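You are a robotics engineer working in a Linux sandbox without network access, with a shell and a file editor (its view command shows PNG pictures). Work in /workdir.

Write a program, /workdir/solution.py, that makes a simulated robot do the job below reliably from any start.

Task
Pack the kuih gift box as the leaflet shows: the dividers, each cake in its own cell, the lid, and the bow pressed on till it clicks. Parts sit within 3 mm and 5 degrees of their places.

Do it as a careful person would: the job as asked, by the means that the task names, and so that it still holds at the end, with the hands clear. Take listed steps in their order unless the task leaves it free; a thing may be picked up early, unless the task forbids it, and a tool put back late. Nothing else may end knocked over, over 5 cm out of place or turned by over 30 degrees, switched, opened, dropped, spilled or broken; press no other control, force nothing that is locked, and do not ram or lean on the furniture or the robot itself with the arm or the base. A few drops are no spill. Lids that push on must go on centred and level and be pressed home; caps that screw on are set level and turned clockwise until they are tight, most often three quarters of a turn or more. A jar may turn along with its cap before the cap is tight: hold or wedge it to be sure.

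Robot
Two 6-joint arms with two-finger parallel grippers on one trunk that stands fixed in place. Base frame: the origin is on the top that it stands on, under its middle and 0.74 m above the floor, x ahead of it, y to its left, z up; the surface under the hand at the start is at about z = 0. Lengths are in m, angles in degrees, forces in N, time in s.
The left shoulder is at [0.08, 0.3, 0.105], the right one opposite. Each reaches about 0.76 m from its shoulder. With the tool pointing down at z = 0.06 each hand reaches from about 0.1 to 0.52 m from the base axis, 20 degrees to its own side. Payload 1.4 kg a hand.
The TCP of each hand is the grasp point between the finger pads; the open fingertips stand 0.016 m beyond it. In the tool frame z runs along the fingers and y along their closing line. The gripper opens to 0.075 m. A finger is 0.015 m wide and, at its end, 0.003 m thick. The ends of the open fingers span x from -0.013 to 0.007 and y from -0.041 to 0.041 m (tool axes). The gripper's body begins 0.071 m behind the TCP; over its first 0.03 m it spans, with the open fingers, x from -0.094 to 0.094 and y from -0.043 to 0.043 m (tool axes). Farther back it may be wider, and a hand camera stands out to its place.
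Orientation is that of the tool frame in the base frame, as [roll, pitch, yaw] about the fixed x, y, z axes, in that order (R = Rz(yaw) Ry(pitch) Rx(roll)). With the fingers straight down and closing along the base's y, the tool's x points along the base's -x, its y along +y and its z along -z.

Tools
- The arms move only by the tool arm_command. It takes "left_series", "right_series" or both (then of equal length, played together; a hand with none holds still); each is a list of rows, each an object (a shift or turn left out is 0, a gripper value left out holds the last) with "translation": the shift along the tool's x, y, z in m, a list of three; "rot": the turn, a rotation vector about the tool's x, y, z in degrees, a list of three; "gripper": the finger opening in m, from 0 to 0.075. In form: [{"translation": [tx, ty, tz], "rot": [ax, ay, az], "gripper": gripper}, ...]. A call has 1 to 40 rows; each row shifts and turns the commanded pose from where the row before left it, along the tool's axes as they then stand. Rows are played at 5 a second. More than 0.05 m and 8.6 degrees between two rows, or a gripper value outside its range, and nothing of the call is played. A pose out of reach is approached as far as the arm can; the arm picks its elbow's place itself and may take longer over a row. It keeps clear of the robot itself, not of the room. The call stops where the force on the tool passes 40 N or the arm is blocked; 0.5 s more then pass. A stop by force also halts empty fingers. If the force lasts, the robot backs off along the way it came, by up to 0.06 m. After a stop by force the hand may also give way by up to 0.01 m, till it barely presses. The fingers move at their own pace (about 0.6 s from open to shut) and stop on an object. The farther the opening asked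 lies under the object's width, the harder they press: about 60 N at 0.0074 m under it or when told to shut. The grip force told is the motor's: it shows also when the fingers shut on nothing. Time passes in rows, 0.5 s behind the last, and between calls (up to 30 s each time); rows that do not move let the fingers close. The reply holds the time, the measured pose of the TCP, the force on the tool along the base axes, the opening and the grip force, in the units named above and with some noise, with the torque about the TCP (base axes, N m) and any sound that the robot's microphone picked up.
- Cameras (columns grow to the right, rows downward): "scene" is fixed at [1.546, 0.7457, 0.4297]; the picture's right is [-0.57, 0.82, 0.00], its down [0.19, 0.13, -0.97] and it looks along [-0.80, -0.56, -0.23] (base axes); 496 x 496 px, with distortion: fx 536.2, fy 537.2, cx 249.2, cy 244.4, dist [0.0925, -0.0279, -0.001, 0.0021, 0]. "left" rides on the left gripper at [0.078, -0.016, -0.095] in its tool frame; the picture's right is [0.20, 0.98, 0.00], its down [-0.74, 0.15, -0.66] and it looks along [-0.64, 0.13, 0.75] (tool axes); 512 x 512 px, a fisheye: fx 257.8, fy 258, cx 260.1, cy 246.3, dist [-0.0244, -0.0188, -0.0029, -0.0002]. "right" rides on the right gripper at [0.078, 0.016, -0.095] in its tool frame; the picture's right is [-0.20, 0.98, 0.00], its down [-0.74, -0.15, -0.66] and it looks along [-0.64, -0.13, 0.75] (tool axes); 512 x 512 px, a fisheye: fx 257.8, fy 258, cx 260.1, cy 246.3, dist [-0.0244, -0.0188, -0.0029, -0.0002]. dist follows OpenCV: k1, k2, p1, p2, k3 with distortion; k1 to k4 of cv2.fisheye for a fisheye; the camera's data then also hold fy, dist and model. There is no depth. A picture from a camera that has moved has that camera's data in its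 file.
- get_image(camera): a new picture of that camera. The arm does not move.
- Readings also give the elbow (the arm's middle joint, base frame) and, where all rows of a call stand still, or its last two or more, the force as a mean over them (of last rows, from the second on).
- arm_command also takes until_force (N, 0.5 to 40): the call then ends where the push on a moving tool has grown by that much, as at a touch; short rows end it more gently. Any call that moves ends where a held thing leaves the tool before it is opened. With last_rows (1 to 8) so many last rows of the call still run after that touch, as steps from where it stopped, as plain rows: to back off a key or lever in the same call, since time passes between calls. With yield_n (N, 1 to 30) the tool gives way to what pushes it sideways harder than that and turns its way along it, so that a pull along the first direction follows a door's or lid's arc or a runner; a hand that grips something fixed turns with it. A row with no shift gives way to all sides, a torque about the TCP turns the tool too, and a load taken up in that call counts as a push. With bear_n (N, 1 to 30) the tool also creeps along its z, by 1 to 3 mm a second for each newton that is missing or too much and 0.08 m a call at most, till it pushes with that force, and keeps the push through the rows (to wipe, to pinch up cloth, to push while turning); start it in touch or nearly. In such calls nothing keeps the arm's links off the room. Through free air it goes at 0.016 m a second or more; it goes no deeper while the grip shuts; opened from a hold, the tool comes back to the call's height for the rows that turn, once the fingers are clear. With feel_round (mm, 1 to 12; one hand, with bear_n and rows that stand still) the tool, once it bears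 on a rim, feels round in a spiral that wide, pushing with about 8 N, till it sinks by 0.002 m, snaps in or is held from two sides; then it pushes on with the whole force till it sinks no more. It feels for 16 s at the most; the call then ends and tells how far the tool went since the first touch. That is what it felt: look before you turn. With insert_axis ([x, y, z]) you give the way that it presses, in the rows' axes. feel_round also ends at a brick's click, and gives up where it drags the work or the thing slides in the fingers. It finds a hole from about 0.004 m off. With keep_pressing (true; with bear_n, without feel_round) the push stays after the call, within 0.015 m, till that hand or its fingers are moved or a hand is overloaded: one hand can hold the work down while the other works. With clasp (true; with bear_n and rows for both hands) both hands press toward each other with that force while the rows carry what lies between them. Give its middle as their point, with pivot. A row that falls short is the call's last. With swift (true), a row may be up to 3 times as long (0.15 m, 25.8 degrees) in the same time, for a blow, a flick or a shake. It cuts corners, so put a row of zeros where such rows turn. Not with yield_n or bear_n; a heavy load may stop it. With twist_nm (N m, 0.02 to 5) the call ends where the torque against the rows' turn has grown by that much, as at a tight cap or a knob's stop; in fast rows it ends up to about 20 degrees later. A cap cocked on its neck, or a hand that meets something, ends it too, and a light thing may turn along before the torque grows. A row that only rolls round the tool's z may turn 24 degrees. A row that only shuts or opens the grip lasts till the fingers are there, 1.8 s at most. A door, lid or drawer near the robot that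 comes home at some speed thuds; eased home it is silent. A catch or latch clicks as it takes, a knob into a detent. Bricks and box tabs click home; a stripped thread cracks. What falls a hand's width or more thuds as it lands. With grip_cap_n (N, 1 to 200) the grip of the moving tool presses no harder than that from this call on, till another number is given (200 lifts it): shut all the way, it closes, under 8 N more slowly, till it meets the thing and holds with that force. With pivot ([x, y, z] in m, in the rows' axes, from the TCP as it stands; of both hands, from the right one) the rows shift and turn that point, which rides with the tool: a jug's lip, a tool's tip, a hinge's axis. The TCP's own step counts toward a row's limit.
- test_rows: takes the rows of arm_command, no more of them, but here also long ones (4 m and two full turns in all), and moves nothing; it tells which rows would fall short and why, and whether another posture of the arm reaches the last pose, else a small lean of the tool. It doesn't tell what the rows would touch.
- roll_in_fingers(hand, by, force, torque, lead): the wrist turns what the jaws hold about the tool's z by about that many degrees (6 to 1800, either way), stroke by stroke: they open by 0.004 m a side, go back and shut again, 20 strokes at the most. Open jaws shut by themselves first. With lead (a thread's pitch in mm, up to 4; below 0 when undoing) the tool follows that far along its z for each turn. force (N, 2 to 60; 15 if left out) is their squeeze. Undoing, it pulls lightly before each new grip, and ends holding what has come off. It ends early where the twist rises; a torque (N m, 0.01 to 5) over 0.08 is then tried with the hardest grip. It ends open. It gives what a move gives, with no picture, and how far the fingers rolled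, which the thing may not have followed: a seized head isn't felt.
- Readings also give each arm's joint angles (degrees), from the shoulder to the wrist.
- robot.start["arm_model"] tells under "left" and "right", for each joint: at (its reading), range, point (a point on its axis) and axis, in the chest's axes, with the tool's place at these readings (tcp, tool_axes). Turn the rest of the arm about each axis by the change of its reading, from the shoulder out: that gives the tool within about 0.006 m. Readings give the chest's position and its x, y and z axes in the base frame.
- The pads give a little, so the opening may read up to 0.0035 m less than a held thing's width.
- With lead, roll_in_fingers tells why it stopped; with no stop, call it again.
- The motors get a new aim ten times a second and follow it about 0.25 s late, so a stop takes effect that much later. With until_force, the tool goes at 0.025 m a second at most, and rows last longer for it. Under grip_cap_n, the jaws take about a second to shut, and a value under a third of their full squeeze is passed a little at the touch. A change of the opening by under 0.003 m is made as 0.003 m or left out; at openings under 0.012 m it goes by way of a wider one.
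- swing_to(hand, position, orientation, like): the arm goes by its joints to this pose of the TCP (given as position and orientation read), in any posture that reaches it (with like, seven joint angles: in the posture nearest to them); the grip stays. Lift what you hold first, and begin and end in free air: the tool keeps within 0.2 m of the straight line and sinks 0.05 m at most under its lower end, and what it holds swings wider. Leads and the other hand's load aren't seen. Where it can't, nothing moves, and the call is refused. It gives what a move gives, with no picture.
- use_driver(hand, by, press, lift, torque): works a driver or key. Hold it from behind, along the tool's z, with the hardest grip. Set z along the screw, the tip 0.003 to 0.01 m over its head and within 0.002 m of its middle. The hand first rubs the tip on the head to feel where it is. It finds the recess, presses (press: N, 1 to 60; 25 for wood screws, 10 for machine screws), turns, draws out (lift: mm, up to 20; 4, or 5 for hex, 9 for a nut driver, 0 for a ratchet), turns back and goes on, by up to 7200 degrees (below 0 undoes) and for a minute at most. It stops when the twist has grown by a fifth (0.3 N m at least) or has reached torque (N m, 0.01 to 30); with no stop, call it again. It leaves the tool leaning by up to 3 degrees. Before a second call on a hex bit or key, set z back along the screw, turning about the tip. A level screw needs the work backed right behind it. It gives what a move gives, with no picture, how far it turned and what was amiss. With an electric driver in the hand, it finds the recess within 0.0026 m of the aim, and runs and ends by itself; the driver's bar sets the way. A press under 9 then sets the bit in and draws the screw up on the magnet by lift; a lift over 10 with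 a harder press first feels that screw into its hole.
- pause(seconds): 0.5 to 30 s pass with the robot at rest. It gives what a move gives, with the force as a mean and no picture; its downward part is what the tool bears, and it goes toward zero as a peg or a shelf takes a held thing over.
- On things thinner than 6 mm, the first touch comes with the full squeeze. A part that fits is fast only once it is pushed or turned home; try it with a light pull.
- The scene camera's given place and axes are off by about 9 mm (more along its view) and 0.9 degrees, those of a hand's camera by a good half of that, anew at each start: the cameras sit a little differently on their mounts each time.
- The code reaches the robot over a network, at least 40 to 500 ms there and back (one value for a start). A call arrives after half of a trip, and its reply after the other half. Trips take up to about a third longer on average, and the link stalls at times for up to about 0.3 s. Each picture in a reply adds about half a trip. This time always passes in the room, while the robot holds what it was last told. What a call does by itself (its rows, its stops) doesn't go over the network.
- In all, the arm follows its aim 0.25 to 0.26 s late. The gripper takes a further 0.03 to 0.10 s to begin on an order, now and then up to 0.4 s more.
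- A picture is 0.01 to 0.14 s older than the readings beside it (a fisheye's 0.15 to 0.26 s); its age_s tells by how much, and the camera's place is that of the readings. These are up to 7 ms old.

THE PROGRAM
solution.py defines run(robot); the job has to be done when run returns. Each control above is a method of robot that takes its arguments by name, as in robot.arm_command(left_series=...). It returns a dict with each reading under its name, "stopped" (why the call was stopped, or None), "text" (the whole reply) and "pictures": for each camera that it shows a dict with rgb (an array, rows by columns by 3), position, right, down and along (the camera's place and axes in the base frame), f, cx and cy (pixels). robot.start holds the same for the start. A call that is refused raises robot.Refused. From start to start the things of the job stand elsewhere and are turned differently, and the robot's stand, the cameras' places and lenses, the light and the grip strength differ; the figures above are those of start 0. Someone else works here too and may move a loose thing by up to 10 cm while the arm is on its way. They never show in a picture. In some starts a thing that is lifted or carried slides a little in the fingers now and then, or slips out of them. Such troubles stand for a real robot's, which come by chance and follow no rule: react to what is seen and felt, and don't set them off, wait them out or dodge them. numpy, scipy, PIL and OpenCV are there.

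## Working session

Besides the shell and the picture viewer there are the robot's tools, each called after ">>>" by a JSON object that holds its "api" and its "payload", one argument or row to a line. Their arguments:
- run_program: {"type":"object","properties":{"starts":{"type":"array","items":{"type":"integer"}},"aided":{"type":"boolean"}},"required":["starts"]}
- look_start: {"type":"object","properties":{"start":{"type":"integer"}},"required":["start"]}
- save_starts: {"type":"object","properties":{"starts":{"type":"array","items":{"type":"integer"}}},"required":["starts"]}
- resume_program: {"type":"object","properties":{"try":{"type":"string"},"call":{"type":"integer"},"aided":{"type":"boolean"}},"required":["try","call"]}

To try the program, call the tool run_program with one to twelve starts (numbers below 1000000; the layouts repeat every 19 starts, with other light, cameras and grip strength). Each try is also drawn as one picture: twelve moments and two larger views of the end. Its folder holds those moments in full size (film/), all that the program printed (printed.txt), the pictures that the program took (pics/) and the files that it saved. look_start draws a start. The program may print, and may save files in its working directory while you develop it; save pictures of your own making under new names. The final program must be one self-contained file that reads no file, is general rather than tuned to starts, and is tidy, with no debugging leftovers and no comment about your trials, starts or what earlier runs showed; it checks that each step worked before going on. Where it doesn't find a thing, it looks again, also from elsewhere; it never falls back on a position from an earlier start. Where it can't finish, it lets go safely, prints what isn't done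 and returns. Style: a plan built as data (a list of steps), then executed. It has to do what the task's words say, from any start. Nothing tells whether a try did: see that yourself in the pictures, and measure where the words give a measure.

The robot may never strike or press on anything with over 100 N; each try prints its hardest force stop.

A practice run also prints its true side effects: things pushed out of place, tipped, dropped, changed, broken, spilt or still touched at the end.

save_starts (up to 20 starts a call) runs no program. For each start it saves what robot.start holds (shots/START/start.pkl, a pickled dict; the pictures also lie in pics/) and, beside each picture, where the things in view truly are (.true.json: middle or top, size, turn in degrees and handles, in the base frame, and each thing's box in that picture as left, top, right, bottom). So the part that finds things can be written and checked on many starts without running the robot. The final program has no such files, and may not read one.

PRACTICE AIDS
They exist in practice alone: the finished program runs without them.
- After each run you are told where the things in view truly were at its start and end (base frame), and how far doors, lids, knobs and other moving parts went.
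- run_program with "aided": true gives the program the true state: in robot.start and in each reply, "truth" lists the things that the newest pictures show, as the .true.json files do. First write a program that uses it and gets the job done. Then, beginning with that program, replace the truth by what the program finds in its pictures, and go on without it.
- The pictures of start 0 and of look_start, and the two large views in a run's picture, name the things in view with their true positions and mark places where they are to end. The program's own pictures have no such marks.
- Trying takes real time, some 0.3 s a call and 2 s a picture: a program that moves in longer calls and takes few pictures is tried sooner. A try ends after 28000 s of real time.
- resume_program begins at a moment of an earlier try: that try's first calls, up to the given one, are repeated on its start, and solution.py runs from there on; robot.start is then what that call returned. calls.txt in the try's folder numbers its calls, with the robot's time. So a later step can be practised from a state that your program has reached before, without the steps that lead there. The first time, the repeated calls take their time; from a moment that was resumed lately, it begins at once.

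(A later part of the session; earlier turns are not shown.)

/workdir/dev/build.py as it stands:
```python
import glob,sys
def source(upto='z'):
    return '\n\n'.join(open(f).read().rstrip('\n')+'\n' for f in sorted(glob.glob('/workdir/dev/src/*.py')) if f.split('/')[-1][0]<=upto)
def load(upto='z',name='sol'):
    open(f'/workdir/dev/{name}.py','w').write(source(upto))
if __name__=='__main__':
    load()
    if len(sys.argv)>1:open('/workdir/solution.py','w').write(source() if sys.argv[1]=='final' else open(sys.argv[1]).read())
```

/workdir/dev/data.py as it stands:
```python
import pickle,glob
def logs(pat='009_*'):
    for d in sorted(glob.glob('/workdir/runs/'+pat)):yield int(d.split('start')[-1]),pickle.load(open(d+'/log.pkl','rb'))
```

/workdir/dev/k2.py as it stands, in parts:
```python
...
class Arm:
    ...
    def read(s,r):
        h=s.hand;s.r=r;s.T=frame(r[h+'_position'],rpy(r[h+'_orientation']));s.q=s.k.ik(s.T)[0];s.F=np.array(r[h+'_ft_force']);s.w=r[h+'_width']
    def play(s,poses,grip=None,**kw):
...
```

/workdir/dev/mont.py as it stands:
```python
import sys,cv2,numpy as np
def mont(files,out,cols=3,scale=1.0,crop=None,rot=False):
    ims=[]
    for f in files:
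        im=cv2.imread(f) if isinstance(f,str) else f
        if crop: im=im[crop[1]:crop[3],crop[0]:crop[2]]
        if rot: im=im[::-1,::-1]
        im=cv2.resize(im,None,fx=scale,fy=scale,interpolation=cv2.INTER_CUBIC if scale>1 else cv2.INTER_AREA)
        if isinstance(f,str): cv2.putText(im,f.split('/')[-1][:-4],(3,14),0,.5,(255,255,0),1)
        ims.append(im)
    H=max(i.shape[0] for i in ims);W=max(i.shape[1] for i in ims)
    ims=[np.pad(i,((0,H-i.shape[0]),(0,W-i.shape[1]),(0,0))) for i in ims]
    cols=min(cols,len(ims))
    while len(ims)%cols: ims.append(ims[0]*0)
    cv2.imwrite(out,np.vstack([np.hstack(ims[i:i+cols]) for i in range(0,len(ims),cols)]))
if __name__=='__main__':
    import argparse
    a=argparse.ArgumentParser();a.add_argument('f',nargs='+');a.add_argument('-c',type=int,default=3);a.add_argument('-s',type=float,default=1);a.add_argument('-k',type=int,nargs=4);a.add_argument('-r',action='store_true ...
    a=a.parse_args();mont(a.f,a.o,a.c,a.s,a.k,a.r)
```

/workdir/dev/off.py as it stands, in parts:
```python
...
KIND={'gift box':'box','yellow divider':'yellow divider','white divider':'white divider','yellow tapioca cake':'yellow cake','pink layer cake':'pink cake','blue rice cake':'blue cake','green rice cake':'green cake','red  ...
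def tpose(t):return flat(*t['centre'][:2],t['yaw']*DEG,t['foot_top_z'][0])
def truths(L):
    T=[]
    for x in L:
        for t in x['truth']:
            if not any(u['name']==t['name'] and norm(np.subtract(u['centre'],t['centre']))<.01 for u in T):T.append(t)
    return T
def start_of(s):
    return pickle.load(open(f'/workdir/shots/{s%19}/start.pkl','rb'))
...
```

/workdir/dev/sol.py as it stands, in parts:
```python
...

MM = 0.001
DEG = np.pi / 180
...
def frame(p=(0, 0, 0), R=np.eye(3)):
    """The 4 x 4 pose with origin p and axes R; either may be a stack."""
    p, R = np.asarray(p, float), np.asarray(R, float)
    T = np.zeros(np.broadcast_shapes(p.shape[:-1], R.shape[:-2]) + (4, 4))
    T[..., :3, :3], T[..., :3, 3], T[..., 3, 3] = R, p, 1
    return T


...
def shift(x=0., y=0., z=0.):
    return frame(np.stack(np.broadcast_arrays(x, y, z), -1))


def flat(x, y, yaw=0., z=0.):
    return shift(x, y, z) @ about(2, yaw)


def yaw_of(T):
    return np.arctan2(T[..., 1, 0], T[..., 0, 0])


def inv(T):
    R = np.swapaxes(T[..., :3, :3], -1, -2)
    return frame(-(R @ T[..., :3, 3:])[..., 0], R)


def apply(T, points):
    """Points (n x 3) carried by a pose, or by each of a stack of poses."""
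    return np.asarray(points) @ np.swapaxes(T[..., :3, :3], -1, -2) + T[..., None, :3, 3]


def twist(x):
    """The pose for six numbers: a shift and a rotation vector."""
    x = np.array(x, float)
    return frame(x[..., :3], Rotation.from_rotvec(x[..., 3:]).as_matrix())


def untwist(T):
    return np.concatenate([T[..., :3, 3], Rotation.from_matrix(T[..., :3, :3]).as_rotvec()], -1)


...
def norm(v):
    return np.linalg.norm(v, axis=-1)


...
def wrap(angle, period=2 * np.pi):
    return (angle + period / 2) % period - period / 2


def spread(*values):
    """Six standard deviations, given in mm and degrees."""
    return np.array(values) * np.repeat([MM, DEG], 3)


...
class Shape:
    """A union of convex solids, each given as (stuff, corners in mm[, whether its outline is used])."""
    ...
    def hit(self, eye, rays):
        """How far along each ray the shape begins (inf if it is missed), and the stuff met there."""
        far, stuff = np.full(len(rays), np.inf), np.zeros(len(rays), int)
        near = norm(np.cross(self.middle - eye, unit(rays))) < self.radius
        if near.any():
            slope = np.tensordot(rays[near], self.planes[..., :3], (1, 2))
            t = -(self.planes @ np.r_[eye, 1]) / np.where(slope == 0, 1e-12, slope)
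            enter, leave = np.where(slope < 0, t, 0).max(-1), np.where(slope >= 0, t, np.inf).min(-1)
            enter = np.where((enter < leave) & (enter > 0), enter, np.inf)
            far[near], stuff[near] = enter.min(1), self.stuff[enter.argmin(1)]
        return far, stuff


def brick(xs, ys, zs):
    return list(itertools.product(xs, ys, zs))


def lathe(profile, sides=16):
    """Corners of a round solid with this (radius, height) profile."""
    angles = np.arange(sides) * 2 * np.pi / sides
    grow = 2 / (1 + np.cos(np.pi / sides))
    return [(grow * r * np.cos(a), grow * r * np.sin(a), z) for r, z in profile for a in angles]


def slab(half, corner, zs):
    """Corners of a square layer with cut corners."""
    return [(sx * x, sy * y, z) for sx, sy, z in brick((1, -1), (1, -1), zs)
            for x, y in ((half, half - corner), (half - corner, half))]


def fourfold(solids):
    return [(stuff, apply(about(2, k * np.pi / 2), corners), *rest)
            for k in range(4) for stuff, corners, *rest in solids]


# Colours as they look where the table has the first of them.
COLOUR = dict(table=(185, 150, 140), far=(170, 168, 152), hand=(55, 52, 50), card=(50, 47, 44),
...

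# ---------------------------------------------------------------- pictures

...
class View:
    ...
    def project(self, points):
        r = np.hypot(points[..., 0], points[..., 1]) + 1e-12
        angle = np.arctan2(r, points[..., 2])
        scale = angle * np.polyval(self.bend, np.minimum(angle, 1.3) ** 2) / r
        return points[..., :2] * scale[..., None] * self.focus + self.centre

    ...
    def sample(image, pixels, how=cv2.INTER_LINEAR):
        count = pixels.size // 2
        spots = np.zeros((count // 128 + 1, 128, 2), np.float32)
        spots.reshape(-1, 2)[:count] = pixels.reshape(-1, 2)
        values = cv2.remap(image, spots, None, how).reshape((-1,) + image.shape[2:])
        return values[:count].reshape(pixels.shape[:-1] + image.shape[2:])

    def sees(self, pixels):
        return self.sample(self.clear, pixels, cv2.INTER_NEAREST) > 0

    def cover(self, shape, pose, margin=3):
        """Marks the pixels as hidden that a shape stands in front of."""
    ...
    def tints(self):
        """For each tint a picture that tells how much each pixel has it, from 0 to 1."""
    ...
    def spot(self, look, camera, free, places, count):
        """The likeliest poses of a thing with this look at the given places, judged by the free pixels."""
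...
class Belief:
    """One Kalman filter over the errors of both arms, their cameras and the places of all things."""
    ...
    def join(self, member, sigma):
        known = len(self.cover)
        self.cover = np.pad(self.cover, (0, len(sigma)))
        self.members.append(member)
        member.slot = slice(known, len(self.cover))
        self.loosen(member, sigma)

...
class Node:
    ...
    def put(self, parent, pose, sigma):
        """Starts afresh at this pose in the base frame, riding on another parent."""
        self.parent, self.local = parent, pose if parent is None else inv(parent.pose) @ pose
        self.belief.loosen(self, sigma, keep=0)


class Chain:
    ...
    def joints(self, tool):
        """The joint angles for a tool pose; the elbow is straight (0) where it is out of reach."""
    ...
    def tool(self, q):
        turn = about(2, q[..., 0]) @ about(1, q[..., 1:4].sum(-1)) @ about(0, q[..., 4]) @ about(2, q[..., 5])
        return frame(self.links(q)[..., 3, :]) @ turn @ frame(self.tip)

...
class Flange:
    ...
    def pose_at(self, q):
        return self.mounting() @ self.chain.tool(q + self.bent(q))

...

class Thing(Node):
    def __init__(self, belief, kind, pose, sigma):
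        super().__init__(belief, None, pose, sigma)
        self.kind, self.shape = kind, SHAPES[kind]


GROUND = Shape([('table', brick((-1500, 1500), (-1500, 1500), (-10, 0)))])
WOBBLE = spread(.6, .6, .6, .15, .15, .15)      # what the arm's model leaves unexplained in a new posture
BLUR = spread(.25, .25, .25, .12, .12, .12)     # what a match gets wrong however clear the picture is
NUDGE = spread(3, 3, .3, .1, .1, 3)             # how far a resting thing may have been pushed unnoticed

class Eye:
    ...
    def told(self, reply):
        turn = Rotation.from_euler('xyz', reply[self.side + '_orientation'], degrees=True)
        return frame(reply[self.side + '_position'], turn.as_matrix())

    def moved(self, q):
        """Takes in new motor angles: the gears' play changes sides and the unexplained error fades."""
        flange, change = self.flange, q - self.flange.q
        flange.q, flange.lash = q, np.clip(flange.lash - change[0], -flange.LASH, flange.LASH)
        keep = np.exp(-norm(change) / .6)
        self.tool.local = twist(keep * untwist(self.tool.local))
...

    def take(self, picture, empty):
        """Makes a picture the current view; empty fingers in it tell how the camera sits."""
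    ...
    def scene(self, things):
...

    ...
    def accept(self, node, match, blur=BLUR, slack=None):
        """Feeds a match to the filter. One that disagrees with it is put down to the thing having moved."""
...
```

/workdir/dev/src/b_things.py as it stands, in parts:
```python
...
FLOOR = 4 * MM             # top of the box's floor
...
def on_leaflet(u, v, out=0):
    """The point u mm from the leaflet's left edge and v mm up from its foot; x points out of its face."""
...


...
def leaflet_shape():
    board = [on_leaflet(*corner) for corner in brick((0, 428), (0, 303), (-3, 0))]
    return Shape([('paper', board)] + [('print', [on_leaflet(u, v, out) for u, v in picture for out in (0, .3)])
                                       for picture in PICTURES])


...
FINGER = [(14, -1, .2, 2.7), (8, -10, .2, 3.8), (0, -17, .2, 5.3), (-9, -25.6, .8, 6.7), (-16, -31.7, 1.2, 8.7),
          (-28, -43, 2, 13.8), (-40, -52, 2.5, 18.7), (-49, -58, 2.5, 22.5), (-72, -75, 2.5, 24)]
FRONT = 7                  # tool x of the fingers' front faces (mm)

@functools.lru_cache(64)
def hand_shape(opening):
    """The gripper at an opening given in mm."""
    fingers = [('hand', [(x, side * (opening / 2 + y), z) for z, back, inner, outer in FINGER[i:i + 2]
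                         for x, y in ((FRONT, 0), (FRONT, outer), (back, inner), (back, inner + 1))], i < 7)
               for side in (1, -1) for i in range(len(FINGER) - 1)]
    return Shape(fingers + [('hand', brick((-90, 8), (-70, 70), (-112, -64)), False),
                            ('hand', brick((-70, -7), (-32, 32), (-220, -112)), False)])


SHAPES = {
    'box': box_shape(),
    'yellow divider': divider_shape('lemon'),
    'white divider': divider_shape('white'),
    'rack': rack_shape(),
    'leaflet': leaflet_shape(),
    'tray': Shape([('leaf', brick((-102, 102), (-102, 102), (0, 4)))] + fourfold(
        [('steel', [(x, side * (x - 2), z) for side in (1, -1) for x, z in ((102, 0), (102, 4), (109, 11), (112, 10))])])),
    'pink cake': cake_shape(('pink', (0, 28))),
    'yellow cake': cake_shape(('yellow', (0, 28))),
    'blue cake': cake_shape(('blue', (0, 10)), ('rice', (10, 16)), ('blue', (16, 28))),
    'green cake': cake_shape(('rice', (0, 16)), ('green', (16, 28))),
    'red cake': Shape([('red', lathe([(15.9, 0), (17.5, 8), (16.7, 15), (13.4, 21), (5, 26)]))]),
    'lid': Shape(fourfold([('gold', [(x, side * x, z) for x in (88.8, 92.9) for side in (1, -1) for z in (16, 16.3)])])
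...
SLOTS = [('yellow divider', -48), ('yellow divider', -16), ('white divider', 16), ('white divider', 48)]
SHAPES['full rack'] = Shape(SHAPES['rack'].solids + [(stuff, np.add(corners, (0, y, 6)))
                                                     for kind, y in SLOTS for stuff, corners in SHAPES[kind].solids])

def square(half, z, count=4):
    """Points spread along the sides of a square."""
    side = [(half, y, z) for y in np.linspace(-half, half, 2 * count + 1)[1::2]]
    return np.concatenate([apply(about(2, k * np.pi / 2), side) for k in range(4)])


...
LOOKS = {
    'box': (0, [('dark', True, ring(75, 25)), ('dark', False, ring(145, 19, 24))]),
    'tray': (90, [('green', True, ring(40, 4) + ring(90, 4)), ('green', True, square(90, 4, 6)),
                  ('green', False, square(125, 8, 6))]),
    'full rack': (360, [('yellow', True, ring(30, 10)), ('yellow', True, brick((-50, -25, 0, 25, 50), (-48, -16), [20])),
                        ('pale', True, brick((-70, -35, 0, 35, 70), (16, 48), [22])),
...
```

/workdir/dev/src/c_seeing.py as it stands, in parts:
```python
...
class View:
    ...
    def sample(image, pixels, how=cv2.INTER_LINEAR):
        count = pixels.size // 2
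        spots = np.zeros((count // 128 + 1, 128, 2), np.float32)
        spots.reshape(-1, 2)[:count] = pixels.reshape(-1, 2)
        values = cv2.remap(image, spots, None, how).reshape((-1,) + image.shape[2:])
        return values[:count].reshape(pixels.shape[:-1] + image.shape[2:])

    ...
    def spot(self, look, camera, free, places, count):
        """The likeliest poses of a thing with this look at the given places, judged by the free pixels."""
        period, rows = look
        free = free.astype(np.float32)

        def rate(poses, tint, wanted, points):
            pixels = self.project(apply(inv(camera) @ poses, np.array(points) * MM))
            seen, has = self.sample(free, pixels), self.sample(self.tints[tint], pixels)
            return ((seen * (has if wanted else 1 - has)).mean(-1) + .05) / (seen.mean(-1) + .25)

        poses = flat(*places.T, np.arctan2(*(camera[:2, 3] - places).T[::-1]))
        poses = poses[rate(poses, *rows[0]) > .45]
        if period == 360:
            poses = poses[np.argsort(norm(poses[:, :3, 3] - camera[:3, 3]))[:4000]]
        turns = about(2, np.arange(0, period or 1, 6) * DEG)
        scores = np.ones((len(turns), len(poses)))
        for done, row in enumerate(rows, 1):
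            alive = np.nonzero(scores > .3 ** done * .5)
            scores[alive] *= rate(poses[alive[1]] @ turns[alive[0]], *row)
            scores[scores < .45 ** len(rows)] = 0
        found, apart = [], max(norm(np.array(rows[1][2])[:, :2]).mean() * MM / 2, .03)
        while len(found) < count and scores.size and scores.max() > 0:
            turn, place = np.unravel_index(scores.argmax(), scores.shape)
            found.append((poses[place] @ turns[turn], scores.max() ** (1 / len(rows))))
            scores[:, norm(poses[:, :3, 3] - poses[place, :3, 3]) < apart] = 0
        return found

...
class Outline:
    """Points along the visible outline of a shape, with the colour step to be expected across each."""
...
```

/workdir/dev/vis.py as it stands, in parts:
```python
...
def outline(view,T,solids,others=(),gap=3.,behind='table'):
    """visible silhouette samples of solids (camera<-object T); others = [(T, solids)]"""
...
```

View /workdir/dev/v.png

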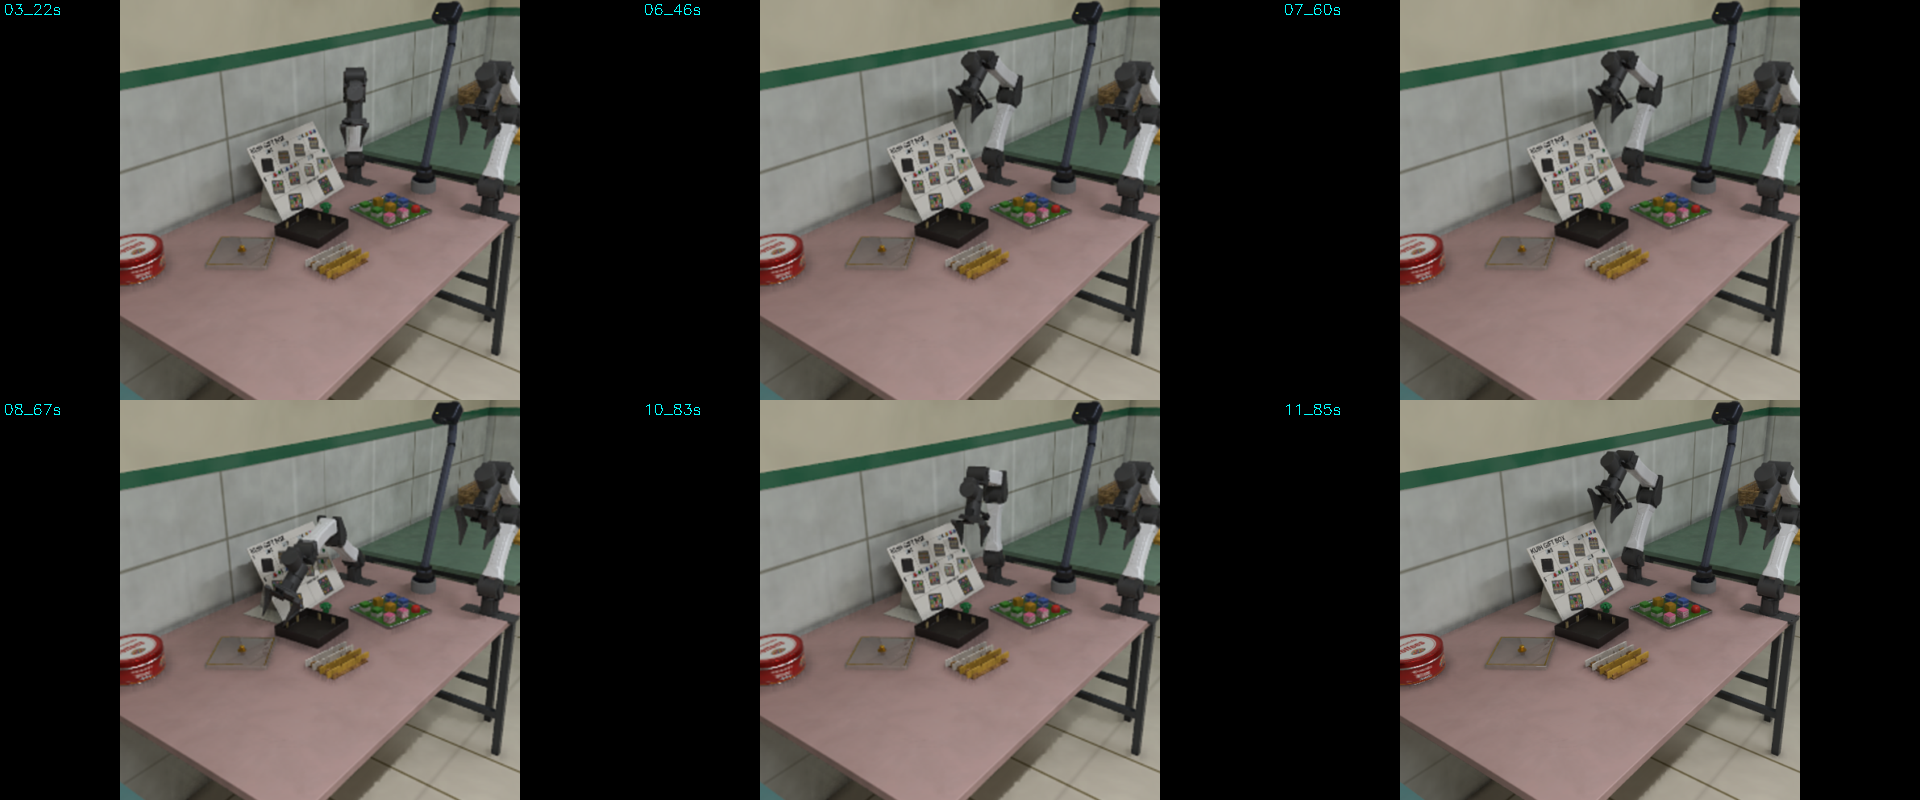

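```bash
cd /workdir/dev && cat > /tmp/p4.py <<'EOF'
p='/workdir/dev/src/a_geometry.py';s=open(p).read()
s=s.replace('''        return far, stuff


def brick''','''        return far, stuff

    def gap(self, pose, balls):
        """The least room between the shape and each set of balls (x, y, z, radius), never overstated."""
        local = (balls[..., :3] - pose[:3, 3]) @ pose[:3, :3]
        far = norm(np.maximum(abs(local - self.middle) - (self.high - self.low) / 2, 0))
        near = far < balls[..., 3] + .03
        if near.any():
            sides = (np.tensordot(local[near], self.planes[..., :3], (1, 2)) + self.planes[..., 3]).max(-1).min(-1)
            far[near] = np.where(far[near] > 0, np.maximum(far[near], sides), sides)
        return (far - balls[..., 3]).min(-1)


def carry(T, balls):
    centres = apply(T, balls[:, :3])
    return np.concatenate([centres, np.broadcast_to(balls[:, 3:], centres.shape[:-1] + (1,))], -1)


def between(start, end, parts):
    """Poses at these parts of the straight way from one pose to another."""
    parts = np.asarray(parts, float)[:, None]
    turn = twist(parts * untwist(frame(R=end[:3, :3] @ start[:3, :3].T)))[:, :3, :3]
    return frame(start[:3, 3] + parts * (end - start)[:3, 3], turn @ start[:3, :3])


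def brick''')
open(p,'w').write(s)

p='/workdir/dev/src/b_things.py';s=open(p).read()
s=s.replace('''SHAPES = {
''','''@functools.lru_cache(64)
def hand_balls(opening, camera_y):
    """Balls (x, y, z, radius) that fill the gripper and its camera at an opening given in mm."""
    table, balls = np.array(FINGER, float)[::-1], []
    for z in (13, 8, 2, -5, -13, -23, -36, -52):
        back, outer = (np.interp(z, table[:, 0], table[:, column]) for column in (1, 3))
        for x, r in ((FRONT - outer / 2, outer / 2), ((FRONT + back) / 2, outer / 3), (back + 2, 2)):
            balls += [(x, side * (opening / 2 + r), z, r) for side in (1, -1)]
    balls += [(x, y, -88, 24) for x in (-68, -44, -20) for y in (-35, 0, 35)]
    balls += [(-44, 0, -125, 36), (-44, 0, -166, 42), (-80, 0, -166, 32)]
    balls += [(78, camera_y, -95, 16), (52, camera_y, -112, 11), (26, camera_y / 2, -122, 11), (4, 0, -128, 14)]
    return np.array(balls) * MM


SHAPES = {
''')
s=s.replace('''

def square(half, z, count=4):''','''
# What an arm has to keep clear of, where that is more than the eye makes out.
BULKS = {
    'lid': Shape([('gold', brick((-97, 97), (-97, 97), (0, 16))), ('gold', lathe([(8, 16), (8, 32)], 8))]),
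    'leaflet': Shape([('paper', [on_leaflet(*corner, 2) for corner in brick((-4, 432), (0, 307), [])]
                       + [on_leaflet(u, v, 2) for u in (-4, 432) for v in (0, 307)] + brick([-195], (-216, 216), [0])),
                      ('far', brick((-400, -245), (-1500, 1500), (0, 1500)))]),
    'red cake': Shape([('red', lathe([(17.5, 0), (17.5, 26)], 8))]),
    'bow': Shape([('ribbon', lathe([(12.3, 0), (22.7, 20), (22.7, 30), (8, 37)], 8))]),
}
BULKS = SHAPES | BULKS
TRUNK = Shape([('hand', np.add(lathe([(50, 0), (50, 120)], 8), (30, 20, 0))),
               ('hand', np.add(lathe([(35, 120), (60, 900)], 8), (30, 20, 0)))]
              + [('hand', brick((0, 120), (y - 60, y + 60), (0, 90))) for y in (-300, 300)])


def square(half, z, count=4):''')
s=s.replace("[on_leaflet(*corner, 2) for corner in brick((-4, 432), (0, 307), [])]\n                       + [on_leaflet","[on_leaflet")
open(p,'w').write(s)

p='/workdir/dev/src/e_eye.py';s=open(p).read()
a=s.index('class Thing');b=s.index('GROUND')
s=s[:a]+'''class Thing(Node):
    """A thing of the job. Its pose counts only while it is found."""

    def __init__(self, belief, kind):
        super().__init__(belief, None, np.eye(4), np.zeros(6))
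        self.kind, self.shape, self.bulk = kind, SHAPES[kind], BULKS[kind]
        self.found, self.seen = False, None


'''+s[b:]
open(p,'w').write(s)
EOF
python3 /tmp/p4.py
cat > src/f_arm.py <<'EOF'
# ---------------------------------------------------------------- moving

class Setback(Exception):
    """A move or a check did not go as meant; the step is tried afresh."""


FRICTION = np.array([.14, .35, .13, .2, .22, .17]) * DEG     # how far each joint trails its command


class Arm(Eye):
    """One arm. Poses are true ones in the base frame, except aim: the commanded pose, as the robot reads it."""

    def __init__(self, robot, belief, side):
        super().__init__(belief, side, robot.start)
        self.robot, self.aim, self.lead = robot, self.told(robot.start), np.zeros(6)
        self.held, self.reply, self.heard = None, robot.start, ''
        self.camera_y = round(self.camera.local[1, 3] / MM)

    @property
    def q(self):
        return self.flange.q

    @property
    def pose(self):
        return self.tool.pose

    @property
    def force(self):
        return np.array(self.reply[self.side + '_ft_force'])

    def joints_for(self, poses):
        return self.flange.joints_for(poses)

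    def strain(self, q):
        """How awkward each posture is: 0 at best, infinite where a joint is at its end or the reach runs out."""
        room = np.minimum(q - self.chain.low, self.chain.high - q) / DEG
        room[..., 2] = np.minimum(room[..., 2], (q[..., 2] / DEG - 10) / 2)
        return np.where(room.min(-1) > 1, (4 / (np.maximum(room, 1) + 3)).sum(-1) - .4, np.inf)

    def balls(self, q, opening=None):
        """Balls that fill the hand and the arm's links in each posture."""
        opening = self.opening if opening is None else opening
        hand = carry(self.flange.pose_at(q), hand_balls(round(opening / MM), self.camera_y))
        parts = np.array([.4, .7, 1, 1.2, 1.45, 1.7, 2, 2.5])
        links = np.maximum(1 - abs(parts[:, None] - np.arange(4)), 0) @ self.chain.links(q)
        radii = np.broadcast_to(np.array([40, 40, 55, 65, 55, 45, 42, 42])[:, None] * MM, links.shape[:-1] + (1,))
        return np.concatenate([hand, np.concatenate([links, radii], -1)], -2)

    def send(self, poses, grip=None, **options):
        """Commands these poses, one a row; tells why the robot stopped short, if it did."""
        steps = untwist(inv(np.r_[[self.aim], poses[:-1]]) @ poses)
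        rows = [dict(translation=step[:3].tolist(), rot=(step[3:] / DEG).tolist()) for step in steps]
        if grip is not None:
            rows[0]['gripper'] = float(np.clip(grip, 0, .075))
        for first in range(0, len(rows), 40):
            self.reply = self.robot.arm_command(**{self.side + '_series': rows[first:first + 40]}, **options)
            self.aim = poses[min(first + 40, len(rows)) - 1]
            self.moved(self.chain.joints(self.told(self.reply)))
            self.opening = self.reply[self.side + '_width']
            self.heard += self.reply['text']
            if self.reply['stopped']:
                self.aim, self.lead = self.told(self.reply), np.zeros(6)
                return self.reply['stopped']

    def follow(self, path, stride, free=True, **options):
        """Moves through these postures by at most stride a row, leading each joint by its friction."""
        path = np.r_[[self.q], path]
        fine = np.concatenate([np.linspace(a, b, 12)[1:] for a, b in zip(path, path[1:])])
        start, leads = self.chain.joints(self.aim), [self.lead]
        for change in np.diff(fine, axis=0, prepend=path[:1]):
            leads.append(np.clip(leads[-1] + 3 * change, -FRICTION, FRICTION))
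        fine = np.r_[[start], fine + leads[1:] + np.linspace(1, 0, len(fine))[:, None] * (start - self.q - self.lead)]
        poses = self.chain.tool(fine)
        steps = untwist(inv(poses[:-1]) @ poses[1:])
        way = np.r_[0, np.cumsum(np.maximum(norm(steps[:, :3]) / stride,
                                            norm(steps[:, 3:]) / min(stride * 5, 7.5 * DEG)) + 1e-9)]
        marks = np.linspace(0, way[-1], int(way[-1]) + 2)[1:]
        if way[-1] > 2:
            marks = np.r_[marks[0] / 3, marks[:-1], marks[-1] - marks[0] / 3, marks[-1]]
        rows = np.stack([np.interp(marks, way, joint) for joint in fine.T], -1)
        self.lead = leads[-1]
        stopped = self.send(self.chain.tool(rows), **options)
        if free and not stopped:
            self.aim = self.chain.tool(rows[-1] + .3 * (self.q + self.lead - rows[-1]))
        return stopped

    def line(self, *goals, stride=.01, **options):
        """Moves the tool straight to each of these poses in turn."""
        poses = [between(a, b, np.linspace(0, 1, 9)[1:]) for a, b in zip([self.pose, *goals], goals)]
        path = self.joints_for(np.concatenate(poses) @ inv(self.tool.local))
        if (path[:, 2] < 2 * DEG).any() or (path < self.chain.low).any() or (path > self.chain.high).any():
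            raise Setback('the way is out of reach')
        return self.follow(path, stride, **options)

    def miss(self, goal, lever=.04):
        """How far the tool is from a pose; a turn counts as it shows at the end of the lever."""
        error = untwist(inv(goal) @ self.pose)
        return np.hypot(norm(error[:3]), lever * norm(error[3:]))

    def settle(self, goal, within=.8 * MM, lever=.04):
        """Brings the tool to rest closely at a pose in free air."""
        for _ in range(5):
            if self.miss(goal, lever) < within:
                return
            if self.line(goal):
                raise Setback('the hand met something')

    def grip(self, opening, force=200):
        self.send(self.aim[None].repeat(2, 0), grip=opening, grip_cap_n=force)
        return self.opening
EOF
cat > src/g_world.py <<'EOF'
# ---------------------------------------------------------------- the table

STOCK = ['box', 'tray', 'rack', 'leaflet', 'lid', 'bow', 'red cake'] + 2 * [
    'yellow divider', 'white divider', 'pink cake', 'yellow cake', 'blue cake', 'green cake']
GRID = np.stack(np.meshgrid(np.arange(-.05, 1.05, .006), np.arange(-.75, .75, .006), indexing='ij'), -1)
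ROUGH = spread(15, 15, .5, .1, .1, 12)          # how well a thing's pose is known when it is first spotted
SLIP = spread(3, 3, 3, 3, 3, 3)                 # how far a held thing may have slid unnoticed
SNUG = spread(.3, .3, .3, .1, .1, .3)


class World:
    """Both arms, and everything on the table as far as it is known."""

    def __init__(self, robot):
        self.robot, self.belief = robot, Belief()
        self.arms = [Arm(robot, self.belief, side) for side in ('left', 'right')]
        self.things = [Thing(self.belief, kind) for kind in STOCK]
        self.box, self.tray, self.rack, self.leaflet, self.lid, self.bow = self.things[:6]
        self.bare = np.zeros(GRID.shape[:2])
        self.looks = 0

    def found(self, *but):
        return [thing for thing in self.things if thing.found and thing not in but]

    def other(self, arm):
        return self.arms[arm is self.arms[0]]

    def look(self, arm):
        """Takes a picture with this hand, follows the things that are known and seeks those that are not."""
        arm.take(self.robot.get_image(camera=arm.side)['pictures'][arm.side], arm.held is None)
        self.looks += 1
        self.mask_robot(arm)
        eye = arm.camera.pose[:3, 3]
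        for thing in sorted(self.found(), key=lambda t: (t is not self.box, -t.shape.radius / norm(t.pose[:3, 3] - eye))):
            self.track(arm, thing)
        for thing in self.things:
            if not thing.found:
                self.seek(arm, thing)
        self.chart(arm)

    def mask_robot(self, arm):
        view, seen_from, other = arm.view, inv(arm.camera.pose), self.other(arm)
        if TRUNK.gap(np.eye(4), np.r_[arm.camera.pose[:3, 3], 0][None]) > .01:
            view.cover(TRUNK, seen_from)
        for *centre, radius in carry(seen_from, other.balls(other.q)):
            size = np.arcsin(min((radius + .012) / norm(centre), 1)) * view.focus[0] * 1.15
            cv2.circle(view.clear, view.project(np.array(centre)).round().astype(int).tolist(), int(size), 0, -1)

    def agreement(self, arm, thing, offset=np.zeros(6)):
        pose = inv(arm.camera.pose) @ thing.pose @ twist(offset)
        return arm.view.agreement(thing.shape, pose, arm.scene(self.found(thing)))

    def track(self, arm, thing):
        """Refines a thing's pose if the picture shows it, and gives it up as lost if it plainly is not there."""
        slack = SLIP if isinstance(thing.parent, Node) and not isinstance(thing.parent, Thing) else NUDGE
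        match = arm.match(thing, thing.shape, self.found(thing), slack / 3)
        area, agrees = self.agreement(arm, thing, match.offset)
        thing.latest = match, area, agrees
        if match.share > .5 and match.length > 60 and agrees > .4:
            arm.accept(thing, match, BLUR * (8 if thing in (self.tray, self.rack, self.leaflet) else 1), slack)
            thing.seen = self.looks
        elif area > 250 and agrees < .3 and thing not in (self.leaflet, self.rack):
            thing.found = False

    def unexplained(self, arm, thing):
        """The pixels that show neither the robot nor a known thing that could be taken for this one."""
        view, clear = arm.view, arm.view.clear
        view.clear = clear.copy()
        holders = [self.tray] * ('cake' in thing.kind) + [self.box, self.lid]
        for known in self.found(*holders):
            view.cover(known.bulk if known is not self.leaflet else known.shape, inv(arm.camera.pose) @ known.pose, 2)
        free, view.clear = view.clear, clear
        return free

    def places(self):
        places = GRID.reshape(-1, 2)
        if self.leaflet.found:
            places = places[(places - self.leaflet.pose[:2, 3]) @ self.leaflet.pose[:2, 0] > -.25]
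        return places

    def seek(self, arm, thing):
        """Looks for a thing anywhere in the picture."""
        kind = 'full rack' if thing is self.rack else thing.kind
        if 'divider' in kind and not self.rack.found or 'cake' in kind and not self.tray.found:
            return
        shape, look, others, best = SHAPES[kind], LOOKS[kind], self.found(), None
        places = self.places()[::3 if shape.radius > .1 and thing is not self.lid else 1]
        turns = [0] if look[0] or kind in ('bow', 'red cake') else [0, 30, 60]
        for pose, score in arm.view.spot(look, arm.camera.pose, self.unexplained(arm, thing), places, 4):
            if norm(pose[:3, 3] - arm.camera.pose[:3, 3]) > .75 or thing is self.leaflet and score < .76:
                continue
            for turn in turns:
                guess = pose @ flat(0, 0, turn * DEG, self.level(kind, pose))
                thing.put(None, guess, ROUGH)
                match = arm.match(thing, shape, others, SNUG)
                area, agrees = arm.view.agreement(shape, inv(arm.camera.pose) @ guess @ twist(match.offset), arm.scene(others))
                merit = min(match.share, agrees + .1) * min(match.length / 60, 1)
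                if DEBUG:
                    print('   seek', kind, (guess @ twist(match.offset))[:2, 3].round(2), 'sc %.2f sh %.2f len %d area %d agr %.2f' % (score, match.share, match.length, area, agrees))
                if merit > (best[0] if best else .62):
                    best = merit, guess, match
        if best:
            thing.put(None, best[1], ROUGH)
            arm.accept(thing, best[2], BLUR * (8 if thing in (self.tray, self.rack, self.leaflet) else 1))
            thing.found, thing.seen = True, self.looks
            if thing is self.rack:
                self.fill_rack()

    def fill_rack(self):
        for kind, y in SLOTS:
            divider = next(thing for thing in self.things if thing.kind == kind and not thing.found)
            divider.put(self.rack, self.rack.pose @ shift(0, y * MM, 6 * MM), spread(2, .5, .3, .5, .1, .3))
            divider.found = True

    def level(self, kind, pose):
        """The height of what a thing of this kind stands on at this place."""
        for holder, height in ((self.tray, 4 * MM), (self.box, FLOOR)):
            if holder.found and holder.kind != kind and (abs((inv(holder.pose) @ pose)[:2, 3]) < holder.shape.high[0]).all():
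                return height
        return 0.

    def chart(self, arm):
        """Counts for each spot of the table how often it has looked bare, less how often it has not."""
        if not any(thing.seen == self.looks for thing in self.things):
            return
        view, seen_from = arm.view, inv(arm.camera.pose)
        for thing in self.found():
            view.cover(thing.shape if thing is self.leaflet else thing.bulk, seen_from @ thing.pose)
        points = apply(seen_from, np.insert(GRID, 2, 0, -1))
        pixels = view.project(points)
        self.bare += view.sees(pixels) * (2 * view.sample(view.tints['table'], pixels) - 1) * (.3 / norm(points)) ** 3
EOF
sed -i 's/^MM = 0.001/DEBUG = False\nMM = 0.001/' src/a_geometry.py
cat > sur1.py <<'EOF'
from off import *
import sol
class Fake:
    def __init__(s,st):s.start=st
    def get_image(s,camera):return dict(pictures={camera:s.pic})
only=list(map(int,sys.argv[1:]));sol.DEBUG=len(only)==2
for s,L in logs():
    if only and s!=only[0]:continue
    R=Fake(start_of(s));W=World(R);A={a.side:a for a in W.arms};T=truths(L[:10]);t0=time.time();first={}
    for i,x in enumerate(L[:10]):
        sol.DEBUG=len(only)==2 and i==only[1]
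        a=A[x['hand']];a.moved(a.chain.joints(x['T']));a.opening=x['w'];W.other(a).moved(x['other']);R.pic=x['pic'];W.look(a)
        for t in W.things:
            if t.found and t not in first:first[t]=i
            if not t.found and t in first:print('LOST',t.kind,i);del first[t]
    o=[]
    for t in W.things:
        c=[u for u in T if KIND[u['name']]==t.kind];n=''.join(w[0] for w in t.kind.split()) if ' ' in t.kind else t.kind
        if not t.found:o.append(n+':NONE')
        elif c:
            u=min(c,key=lambda u:norm(tpose(u)[:3,3]-t.pose[:3,3]));d=norm(tpose(u)[:3,3]-t.pose[:3,3])*1e3;y=0 if t.kind in('bow','red cake') else abs(wrap(yaw_of(t.pose)/DEG-u['yaw'],90))
            o.append('%s@%d'%(n,first[t])+('!%d/%d'%(d,y) if d>7 or y>4 else ''))
        else:o.append('%s@%d'%(n,first[t])+('(%.2f %.2f %d)'%(*t.pose[:2,3],yaw_of(t.pose)/DEG) if n=='leaflet' else ''))
    print(s,'%.0fs'%(time.time()-t0),*o)
    pickle.dump(W.bare,open(f'/tmp/bare{s}.pkl','wb'))
EOF
python3 build.py && python3 sur1.py 2>&1 | cut -c1-330 | head -60
```

```text
20 6s box@0!8/0 tray@1 rack@0 leaflet@0(0.52 -0.07 133) lid@0!11/0 bow@0!7/0 rc@2 yd@0!12/0 wd@0!12/0 pc@1!7/0 yc@1 bc@1 gc@1 yd@0!12/0 wd@0!11/0 pc@1!7/0 yc@1 bc@1 gc@1
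21 6s box@1 tray@5 rack:NONE leaflet@1(0.70 -0.16 -128) lid@1 bow@0 rc@5 yd:NONE wd:NONE pc@9 yc@5 bc@5!8/6 gc@5 yd:NONE wd:NONE pc:NONE yc@5 bc@5!7/1 gc@5!5/4
LOST pink cake 6
LOST pink cake 7
LOST tray 8
25 10s box@1 tray@9 rack@0 leaflet:NONE lid:NONE bow@1 rc@1 yd@0 wd@0 pc:NONE yc@1 bc@1 gc@1 yd@0 wd@0 pc:NONE yc@1 bc@1 gc@1
LOST white divider 6
26 7s box@0 tray@1 rack@0 leaflet@0(0.53 -0.06 136) lid:NONE bow@0 rc@1 yd@0 wd@0 pc@1 yc@1 bc@1 gc@1 yd@0 wd:NONE pc@1 yc@1 bc@1 gc@1
LOST pink cake 7
28 6s box@1 tray@1 rack@0 leaflet@1(0.50 -0.26 88) lid@0 bow@1 rc@1 yd@0!17/0 wd@0!16/0 pc@1 yc@1 bc@1 gc@1 yd@0!16/0 wd@0!15/0 pc:NONE yc@1 bc@1 gc@1
LOST green cake 6
LOST pink cake 7
30 7s box@0!11/1 tray@1 rack@2 leaflet@1(0.47 -0.31 94) lid:NONE bow@1!13/0 rc@1 yd@2!12/1 wd@2!13/1 pc@1!7/0 yc@1!8/1 bc@1!10/1 gc@9!6/4 yd@2!12/1 wd@2!14/1 pc:NONE yc@1!9/2 bc@1!8/1 gc@1!10/5
LOST white divider 1
LOST white divider 1
LOST white divider 7
LOST pink cake 7
LOST pink cake 7
Traceback (most recent call last):
  File "/workdir/dev/sur1.py", line 12, in <module>
    a=A[x['hand']];a.moved(a.chain.joints(x['T']));a.opening=x['w'];W.other(a).moved(x['other']);R.pic=x['pic'];W.look(a)
                                                                                                                ~~~~~~^^^
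  File "/workdir/dev/sol.py", line 977, in look
    self.seek(arm, thing)
    ~~~~~~~~~^^^^^^^^^^^^
  File "/workdir/dev/sol.py", line 1028, in seek
    for pose, score in arm.view.spot(look, arm.camera.pose, self.unexplained(arm, thing), places, 4):
                       ~~~~~~~~~~~~~^^^^^^^^^^^^^^^^^^^^^^^^^^^^^^^^^^^^^^^^^^^^^^^^^^^^^^^^^^^^^^^^
  File "/workdir/dev/sol.py", line 450, in spot
    scores[alive] *= rate(poses[alive[1]] @ turns[alive[0]], *row)
                     ~~~~^^^^^^^^^^^^^^^^^^^^^^^^^^^^^^^^^^^^^^^^^
  File "/workdir/dev/sol.py", line 439, in rate
    seen, has = self.sample(free, pixels), self.sample(self.tints[tint], pixels)
                ~~~~~~~~~~~^^^^^^^^^^^^^^
  File "/workdir/dev/sol.py", line 397, in sample
    values = cv2.remap(image, spots, None, how).reshape((-1,) + image.shape[2:])
             ~~~~~~~~~^^^^^^^^^^^^^^^^^^^^^^^^^
cv2.error: OpenCV(4.12.0) /io/opencv/modules/imgproc/src/imgwarp.cpp:1713: error: (-215:Assertion failed) dst.cols < SHRT_MAX && dst.rows < SHRT_MAX && src.cols < SHRT_MAX && src.rows < SHRT_MAX in function 'remap'
```

```bash
cd /workdir/dev && cat > /tmp/p5.py <<'EOF'
p='/workdir/dev/src/c_seeing.py';s=open(p).read()
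s=s.replace("spots = np.zeros((count // 128 + 1, 128, 2), np.float32)","spots = np.zeros((count // 512 + 1, 512, 2), np.float32)")
s=s.replace("[:4000]]","[:1500]]")
open(p,'w').write(s)
p='/workdir/dev/src/g_world.py';s=open(p).read()
s=s.replace('''    def places(self):
        places = GRID.reshape(-1, 2)
''','''    def places(self, step):
        places = GRID[::step, ::step].reshape(-1, 2)
''').replace("places = self.places()[::3 if shape.radius > .1 and thing is not self.lid else 1]","places = self.places(3 if thing is self.leaflet else 2 if thing in (self.box, self.tray) else 1)")
open(p,'w').write(s)
EOF
python3 /tmp/p5.py; cat >> off.py <<'EOF'
EOF
cat > dbg.py <<'EOF'
import numpy as np,cv2
def short(t):return ''.join(w[0] for w in t.kind.split()) if ' ' in t.kind else t.kind
def tracks(W):return ' '.join('%s:%d/%d/%d/%d'%(short(t),t.latest[0].share*100,t.latest[0].length,t.latest[1],t.latest[2]*100) for t in W.things if hasattr(t,'latest') and t.latest[0].length>0 and t.latest[0].outline.view is W.lastview)
def draw(W,a,S,scale=2):
    v=a.view;im=cv2.resize((255*np.clip(v.image[...,::-1]/255.,0,1)**.8).astype(np.uint8),None,fx=scale,fy=scale,interpolation=cv2.INTER_CUBIC)
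    for t in W.found():
        pose=S.inv(a.camera.pose)@t.pose;o=S.Outline(v,t.shape,pose,a.scene(W.found(t)))
        for p in v.project(S.apply(pose,o.points)):
            cv2.circle(im,tuple(int(x) for x in np.round(((p+.5)*scale-.5)*16)),12,(255,255,0) if t.seen==W.looks else (0,0,255),-1,cv2.LINE_AA,4)
    return im[::-1,::-1].copy()
EOF
cat > sur1.py <<'EOF'
from off import *
import sol,dbg
class Fake:
    def __init__(s,st):s.start=st
    def get_image(s,camera):return dict(pictures={camera:s.pic})
only=list(map(int,sys.argv[1:]));ims=[]
for s,L in logs():
    if only and s!=only[0]:continue
    R=Fake(start_of(s));W=World(R);A={a.side:a for a in W.arms};T=truths(L[:10]);t0=time.time();first={};ev=[]
    for i,x in enumerate(L[:10]):
        sol.DEBUG=i in only[1:]
        a=A[x['hand']];a.moved(a.chain.joints(x['T']));a.opening=x['w'];W.other(a).moved(x['other']);R.pic=x['pic']
        v=[None];ch=W.chart
        def chart(arm):v[0]=arm.view.clear.copy();ch(arm);arm.view.clear=v[0]
        W.chart=chart;W.look(a);W.chart=ch;W.lastview=a.view
        if sol.DEBUG:print(i,dbg.tracks(W));ims.append(dbg.draw(W,a,sol))
        for t in W.things:
            if t.found and t not in first:first[t]=i
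            if not t.found and t in first:ev.append('LOST-%s@%d'%(dbg.short(t),i));del first[t]
    o=[]
    for t in W.things:
        c=[u for u in T if KIND[u['name']]==t.kind];n=dbg.short(t)
        if not t.found:o.append(n+':NONE')
        elif c:
            u=min(c,key=lambda u:norm(tpose(u)[:3,3]-t.pose[:3,3]));d=norm(tpose(u)[:3,3]-t.pose[:3,3])*1e3;y=0 if t.kind in('bow','red cake') else abs(wrap(yaw_of(t.pose)/DEG-u['yaw'],90))
            if d>8 or y>4:o.append('%s@%d!%d/%d'%(n,first[t],d,y))
        elif n=='leaflet':o.append('%s@%d(%.2f %.2f %d)'%(n,first[t],*t.pose[:2,3],yaw_of(t.pose)/DEG))
    print(s,'%.0fs'%(time.time()-t0),*o,*ev)
    pickle.dump(W.bare,open(f'/tmp/bare{s}.pkl','wb'))
if ims:mont(ims,'v.png',2,.9)
EOF
python3 build.py && python3 sur1.py 25 1 3 6 8 2>&1 | cut -c1-400 | head -70
```

```text
   seek box [ 0.56 -0.13] sc 0.81 sh 0.92 len 310 area 3754 agr 0.97
   seek box [ 0.56 -0.13] sc 0.81 sh 0.91 len 312 area 3756 agr 0.97
   seek box [ 0.56 -0.13] sc 0.81 sh 0.91 len 315 area 3761 agr 0.96
   seek box [ 0.49 -0.17] sc 0.60 sh 0.20 len 289 area 4426 agr 0.64
   seek box [ 0.5  -0.17] sc 0.60 sh 0.19 len 269 area 4292 agr 0.65
   seek box [ 0.47 -0.19] sc 0.60 sh 0.11 len 300 area 4864 agr 0.47
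   seek box [ 0.45 -0.16] sc 0.57 sh 0.20 len 429 area 5621 agr 0.49
   seek box [ 0.47 -0.14] sc 0.57 sh 0.35 len 352 area 5984 agr 0.55
   seek box [ 0.47 -0.14] sc 0.57 sh 0.34 len 357 area 5932 agr 0.54
   seek box [ 0.62 -0.16] sc 0.56 sh 0.13 len 298 area 2194 agr 0.75
   seek box [ 0.56 -0.14] sc 0.56 sh 0.92 len 311 area 3697 agr 0.97
   seek box [ 0.57 -0.15] sc 0.56 sh 0.66 len 171 area 1866 agr 0.96
   seek tray [0.26 0.  ] sc 0.69 sh 0.72 len 937 area 16773 agr 0.66
   seek tray [ 0.31 -0.01] sc 0.62 sh 0.29 len 1018 area 14758 agr 0.54
   seek tray [0.14 0.04] sc 0.62 sh 0.36 len 495 area 8872 agr 0.62
   seek tray [0.26 0.  ] sc 0.60 sh 0.71 len 944 area 16777 agr 0.66
   seek lid [ 0.52 -0.21] sc 0.45 sh 0.08 len 358 area 249 agr 0.22
   seek bow [ 0.4  -0.19] sc 0.84 sh 1.00 len 66 area 343 agr 0.83
   seek bow [ 0.4  -0.19] sc 0.65 sh 0.97 len 74 area 345 agr 0.82
   seek red cake [0.21 0.09] sc 0.84 sh 1.00 len 90 area 607 agr 0.87
   seek pink cake [0.28 0.07] sc 0.84 sh 0.26 len 112 area 848 agr 0.64
   seek pink cake [0.28 0.07] sc 0.84 sh 0.96 len 112 area 880 agr 0.71
   seek pink cake [0.28 0.07] sc 0.84 sh 0.94 len 112 area 874 agr 0.71
   seek pink cake [0.34 0.05] sc 0.84 sh 0.92 len 106 area 769 agr 0.64
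   seek pink cake [0.34 0.05] sc 0.84 sh 0.96 len 106 area 774 agr 0.64
   seek pink cake [0.34 0.05] sc 0.84 sh 0.50 len 106 area 791 agr 0.62
   seek yellow cake [0.26 0.  ] sc 0.84 sh 0.17 len 108 area 756 agr 0.92
   seek yellow cake [0.26 0.  ] sc 0.84 sh 0.99 len 108 area 786 agr 0.99
   seek yellow cake [0.26 0.  ] sc 0.84 sh 0.99 len 108 area 792 agr 0.99
   seek yellow cake [ 0.24 -0.06] sc 0.84 sh 0.71 len 98 area 653 agr 0.97
   seek yellow cake [ 0.24 -0.06] sc 0.84 sh 0.58 len 98 area 677 agr 0.94
   seek yellow cake [ 0.24 -0.06] sc 0.84 sh 1.00 len 98 area 671 agr 0.97
   seek yellow cake [ 0.48 -0.35] sc 0.76 sh 0.35 len 42 area 189 agr 0.24
   seek yellow cake [ 0.48 -0.35] sc 0.76 sh 0.31 len 38 area 214 agr 0.21
   seek yellow cake [ 0.48 -0.35] sc 0.76 sh 0.37 len 38 area 216 agr 0.21
   seek blue cake [0.2  0.02] sc 0.84 sh 0.94 len 198 area 809 agr 0.92
   seek blue cake [0.2  0.02] sc 0.84 sh 0.73 len 182 area 813 agr 0.90
   seek blue cake [0.2  0.02] sc 0.84 sh 0.95 len 186 area 819 agr 0.91
   seek blue cake [ 0.18 -0.04] sc 0.84 sh 0.96 len 174 area 661 agr 0.93
   seek blue cake [ 0.18 -0.04] sc 0.84 sh 0.37 len 176 area 693 agr 0.77
   seek blue cake [ 0.18 -0.04] sc 0.84 sh 0.96 len 174 area 668 agr 0.92
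   seek blue cake [ 0.18 -0.04] sc 0.51 sh 0.95 len 174 area 660 agr 0.93
   seek blue cake [ 0.18 -0.04] sc 0.51 sh 0.27 len 164 area 699 agr 0.76
   seek blue cake [0.2  0.02] sc 0.51 sh 0.94 len 180 area 814 agr 0.91
   seek green cake [ 0.31 -0.08] sc 0.71 sh 0.21 len 128 area 567 agr 0.85
   seek green cake [ 0.31 -0.08] sc 0.71 sh 0.90 len 124 area 600 agr 0.93
   seek green cake [ 0.31 -0.08] sc 0.71 sh 0.92 len 128 area 601 agr 0.93
   seek green cake [ 0.32 -0.01] sc 0.71 sh 0.21 len 140 area 665 agr 0.85
   seek green cake [ 0.32 -0.01] sc 0.71 sh 0.93 len 136 area 702 agr 0.94
   seek green cake [ 0.32 -0.01] sc 0.71 sh 0.91 len 138 area 687 agr 0.94
   seek green cake [0.23 0.11] sc 0.67 sh 0.17 len 128 area 866 agr 0.79
   seek green cake [0.19 0.11] sc 0.67 sh 0.26 len 78 area 535 agr 0.92
   seek green cake [0.24 0.1 ] sc 0.67 sh 0.33 len 124 area 883 agr 0.88
   seek green cake [0.24 0.1 ] sc 0.58 sh 0.28 len 138 area 882 agr 0.85
   seek green cake [0.25 0.1 ] sc 0.58 sh 0.27 len 132 area 873 agr 0.85
   seek green cake [0.24 0.1 ] sc 0.58 sh 0.20 len 124 area 873 agr 0.86
   seek pink cake [0.34 0.05] sc 0.84 sh 0.92 len 106 area 770 agr 0.64
   seek pink cake [0.34 0.05] sc 0.84 sh 0.96 len 106 area 778 agr 0.64
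   seek pink cake [0.34 0.05] sc 0.84 sh 0.40 len 106 area 796 agr 0.60
   seek pink cake [ 0.29 -0.3 ] sc 0.61 sh 0.42 len 50 area 273 agr 0.02
   seek pink cake [ 0.29 -0.3 ] sc 0.61 sh 0.51 len 42 area 285 agr 0.06
   seek pink cake [ 0.29 -0.29] sc 0.61 sh 0.40 len 38 area 290 agr 0.06
   seek yellow cake [0.26 0.01] sc 0.84 sh 0.20 len 108 area 771 agr 0.91
   seek yellow cake [0.26 0.  ] sc 0.84 sh 0.99 len 108 area 786 agr 0.99
   seek yellow cake [0.26 0.  ] sc 0.84 sh 0.99 len 108 area 795 agr 0.99
   seek yellow cake [ 0.48 -0.35] sc 0.76 sh 0.30 len 42 area 188 agr 0.24
   seek yellow cake [ 0.48 -0.35] sc 0.76 sh 0.34 len 40 area 215 agr 0.21
   seek yellow cake [ 0.48 -0.35] sc 0.76 sh 0.34 len 36 area 216 agr 0.21
   seek yellow cake [ 0.53 -0.31] sc 0.73 sh 0.23 len 42 area 195 agr 0.14
   seek yellow cake [ 0.52 -0.31] sc 0.73 sh 0.24 len 38 area 223 agr 0.13
```

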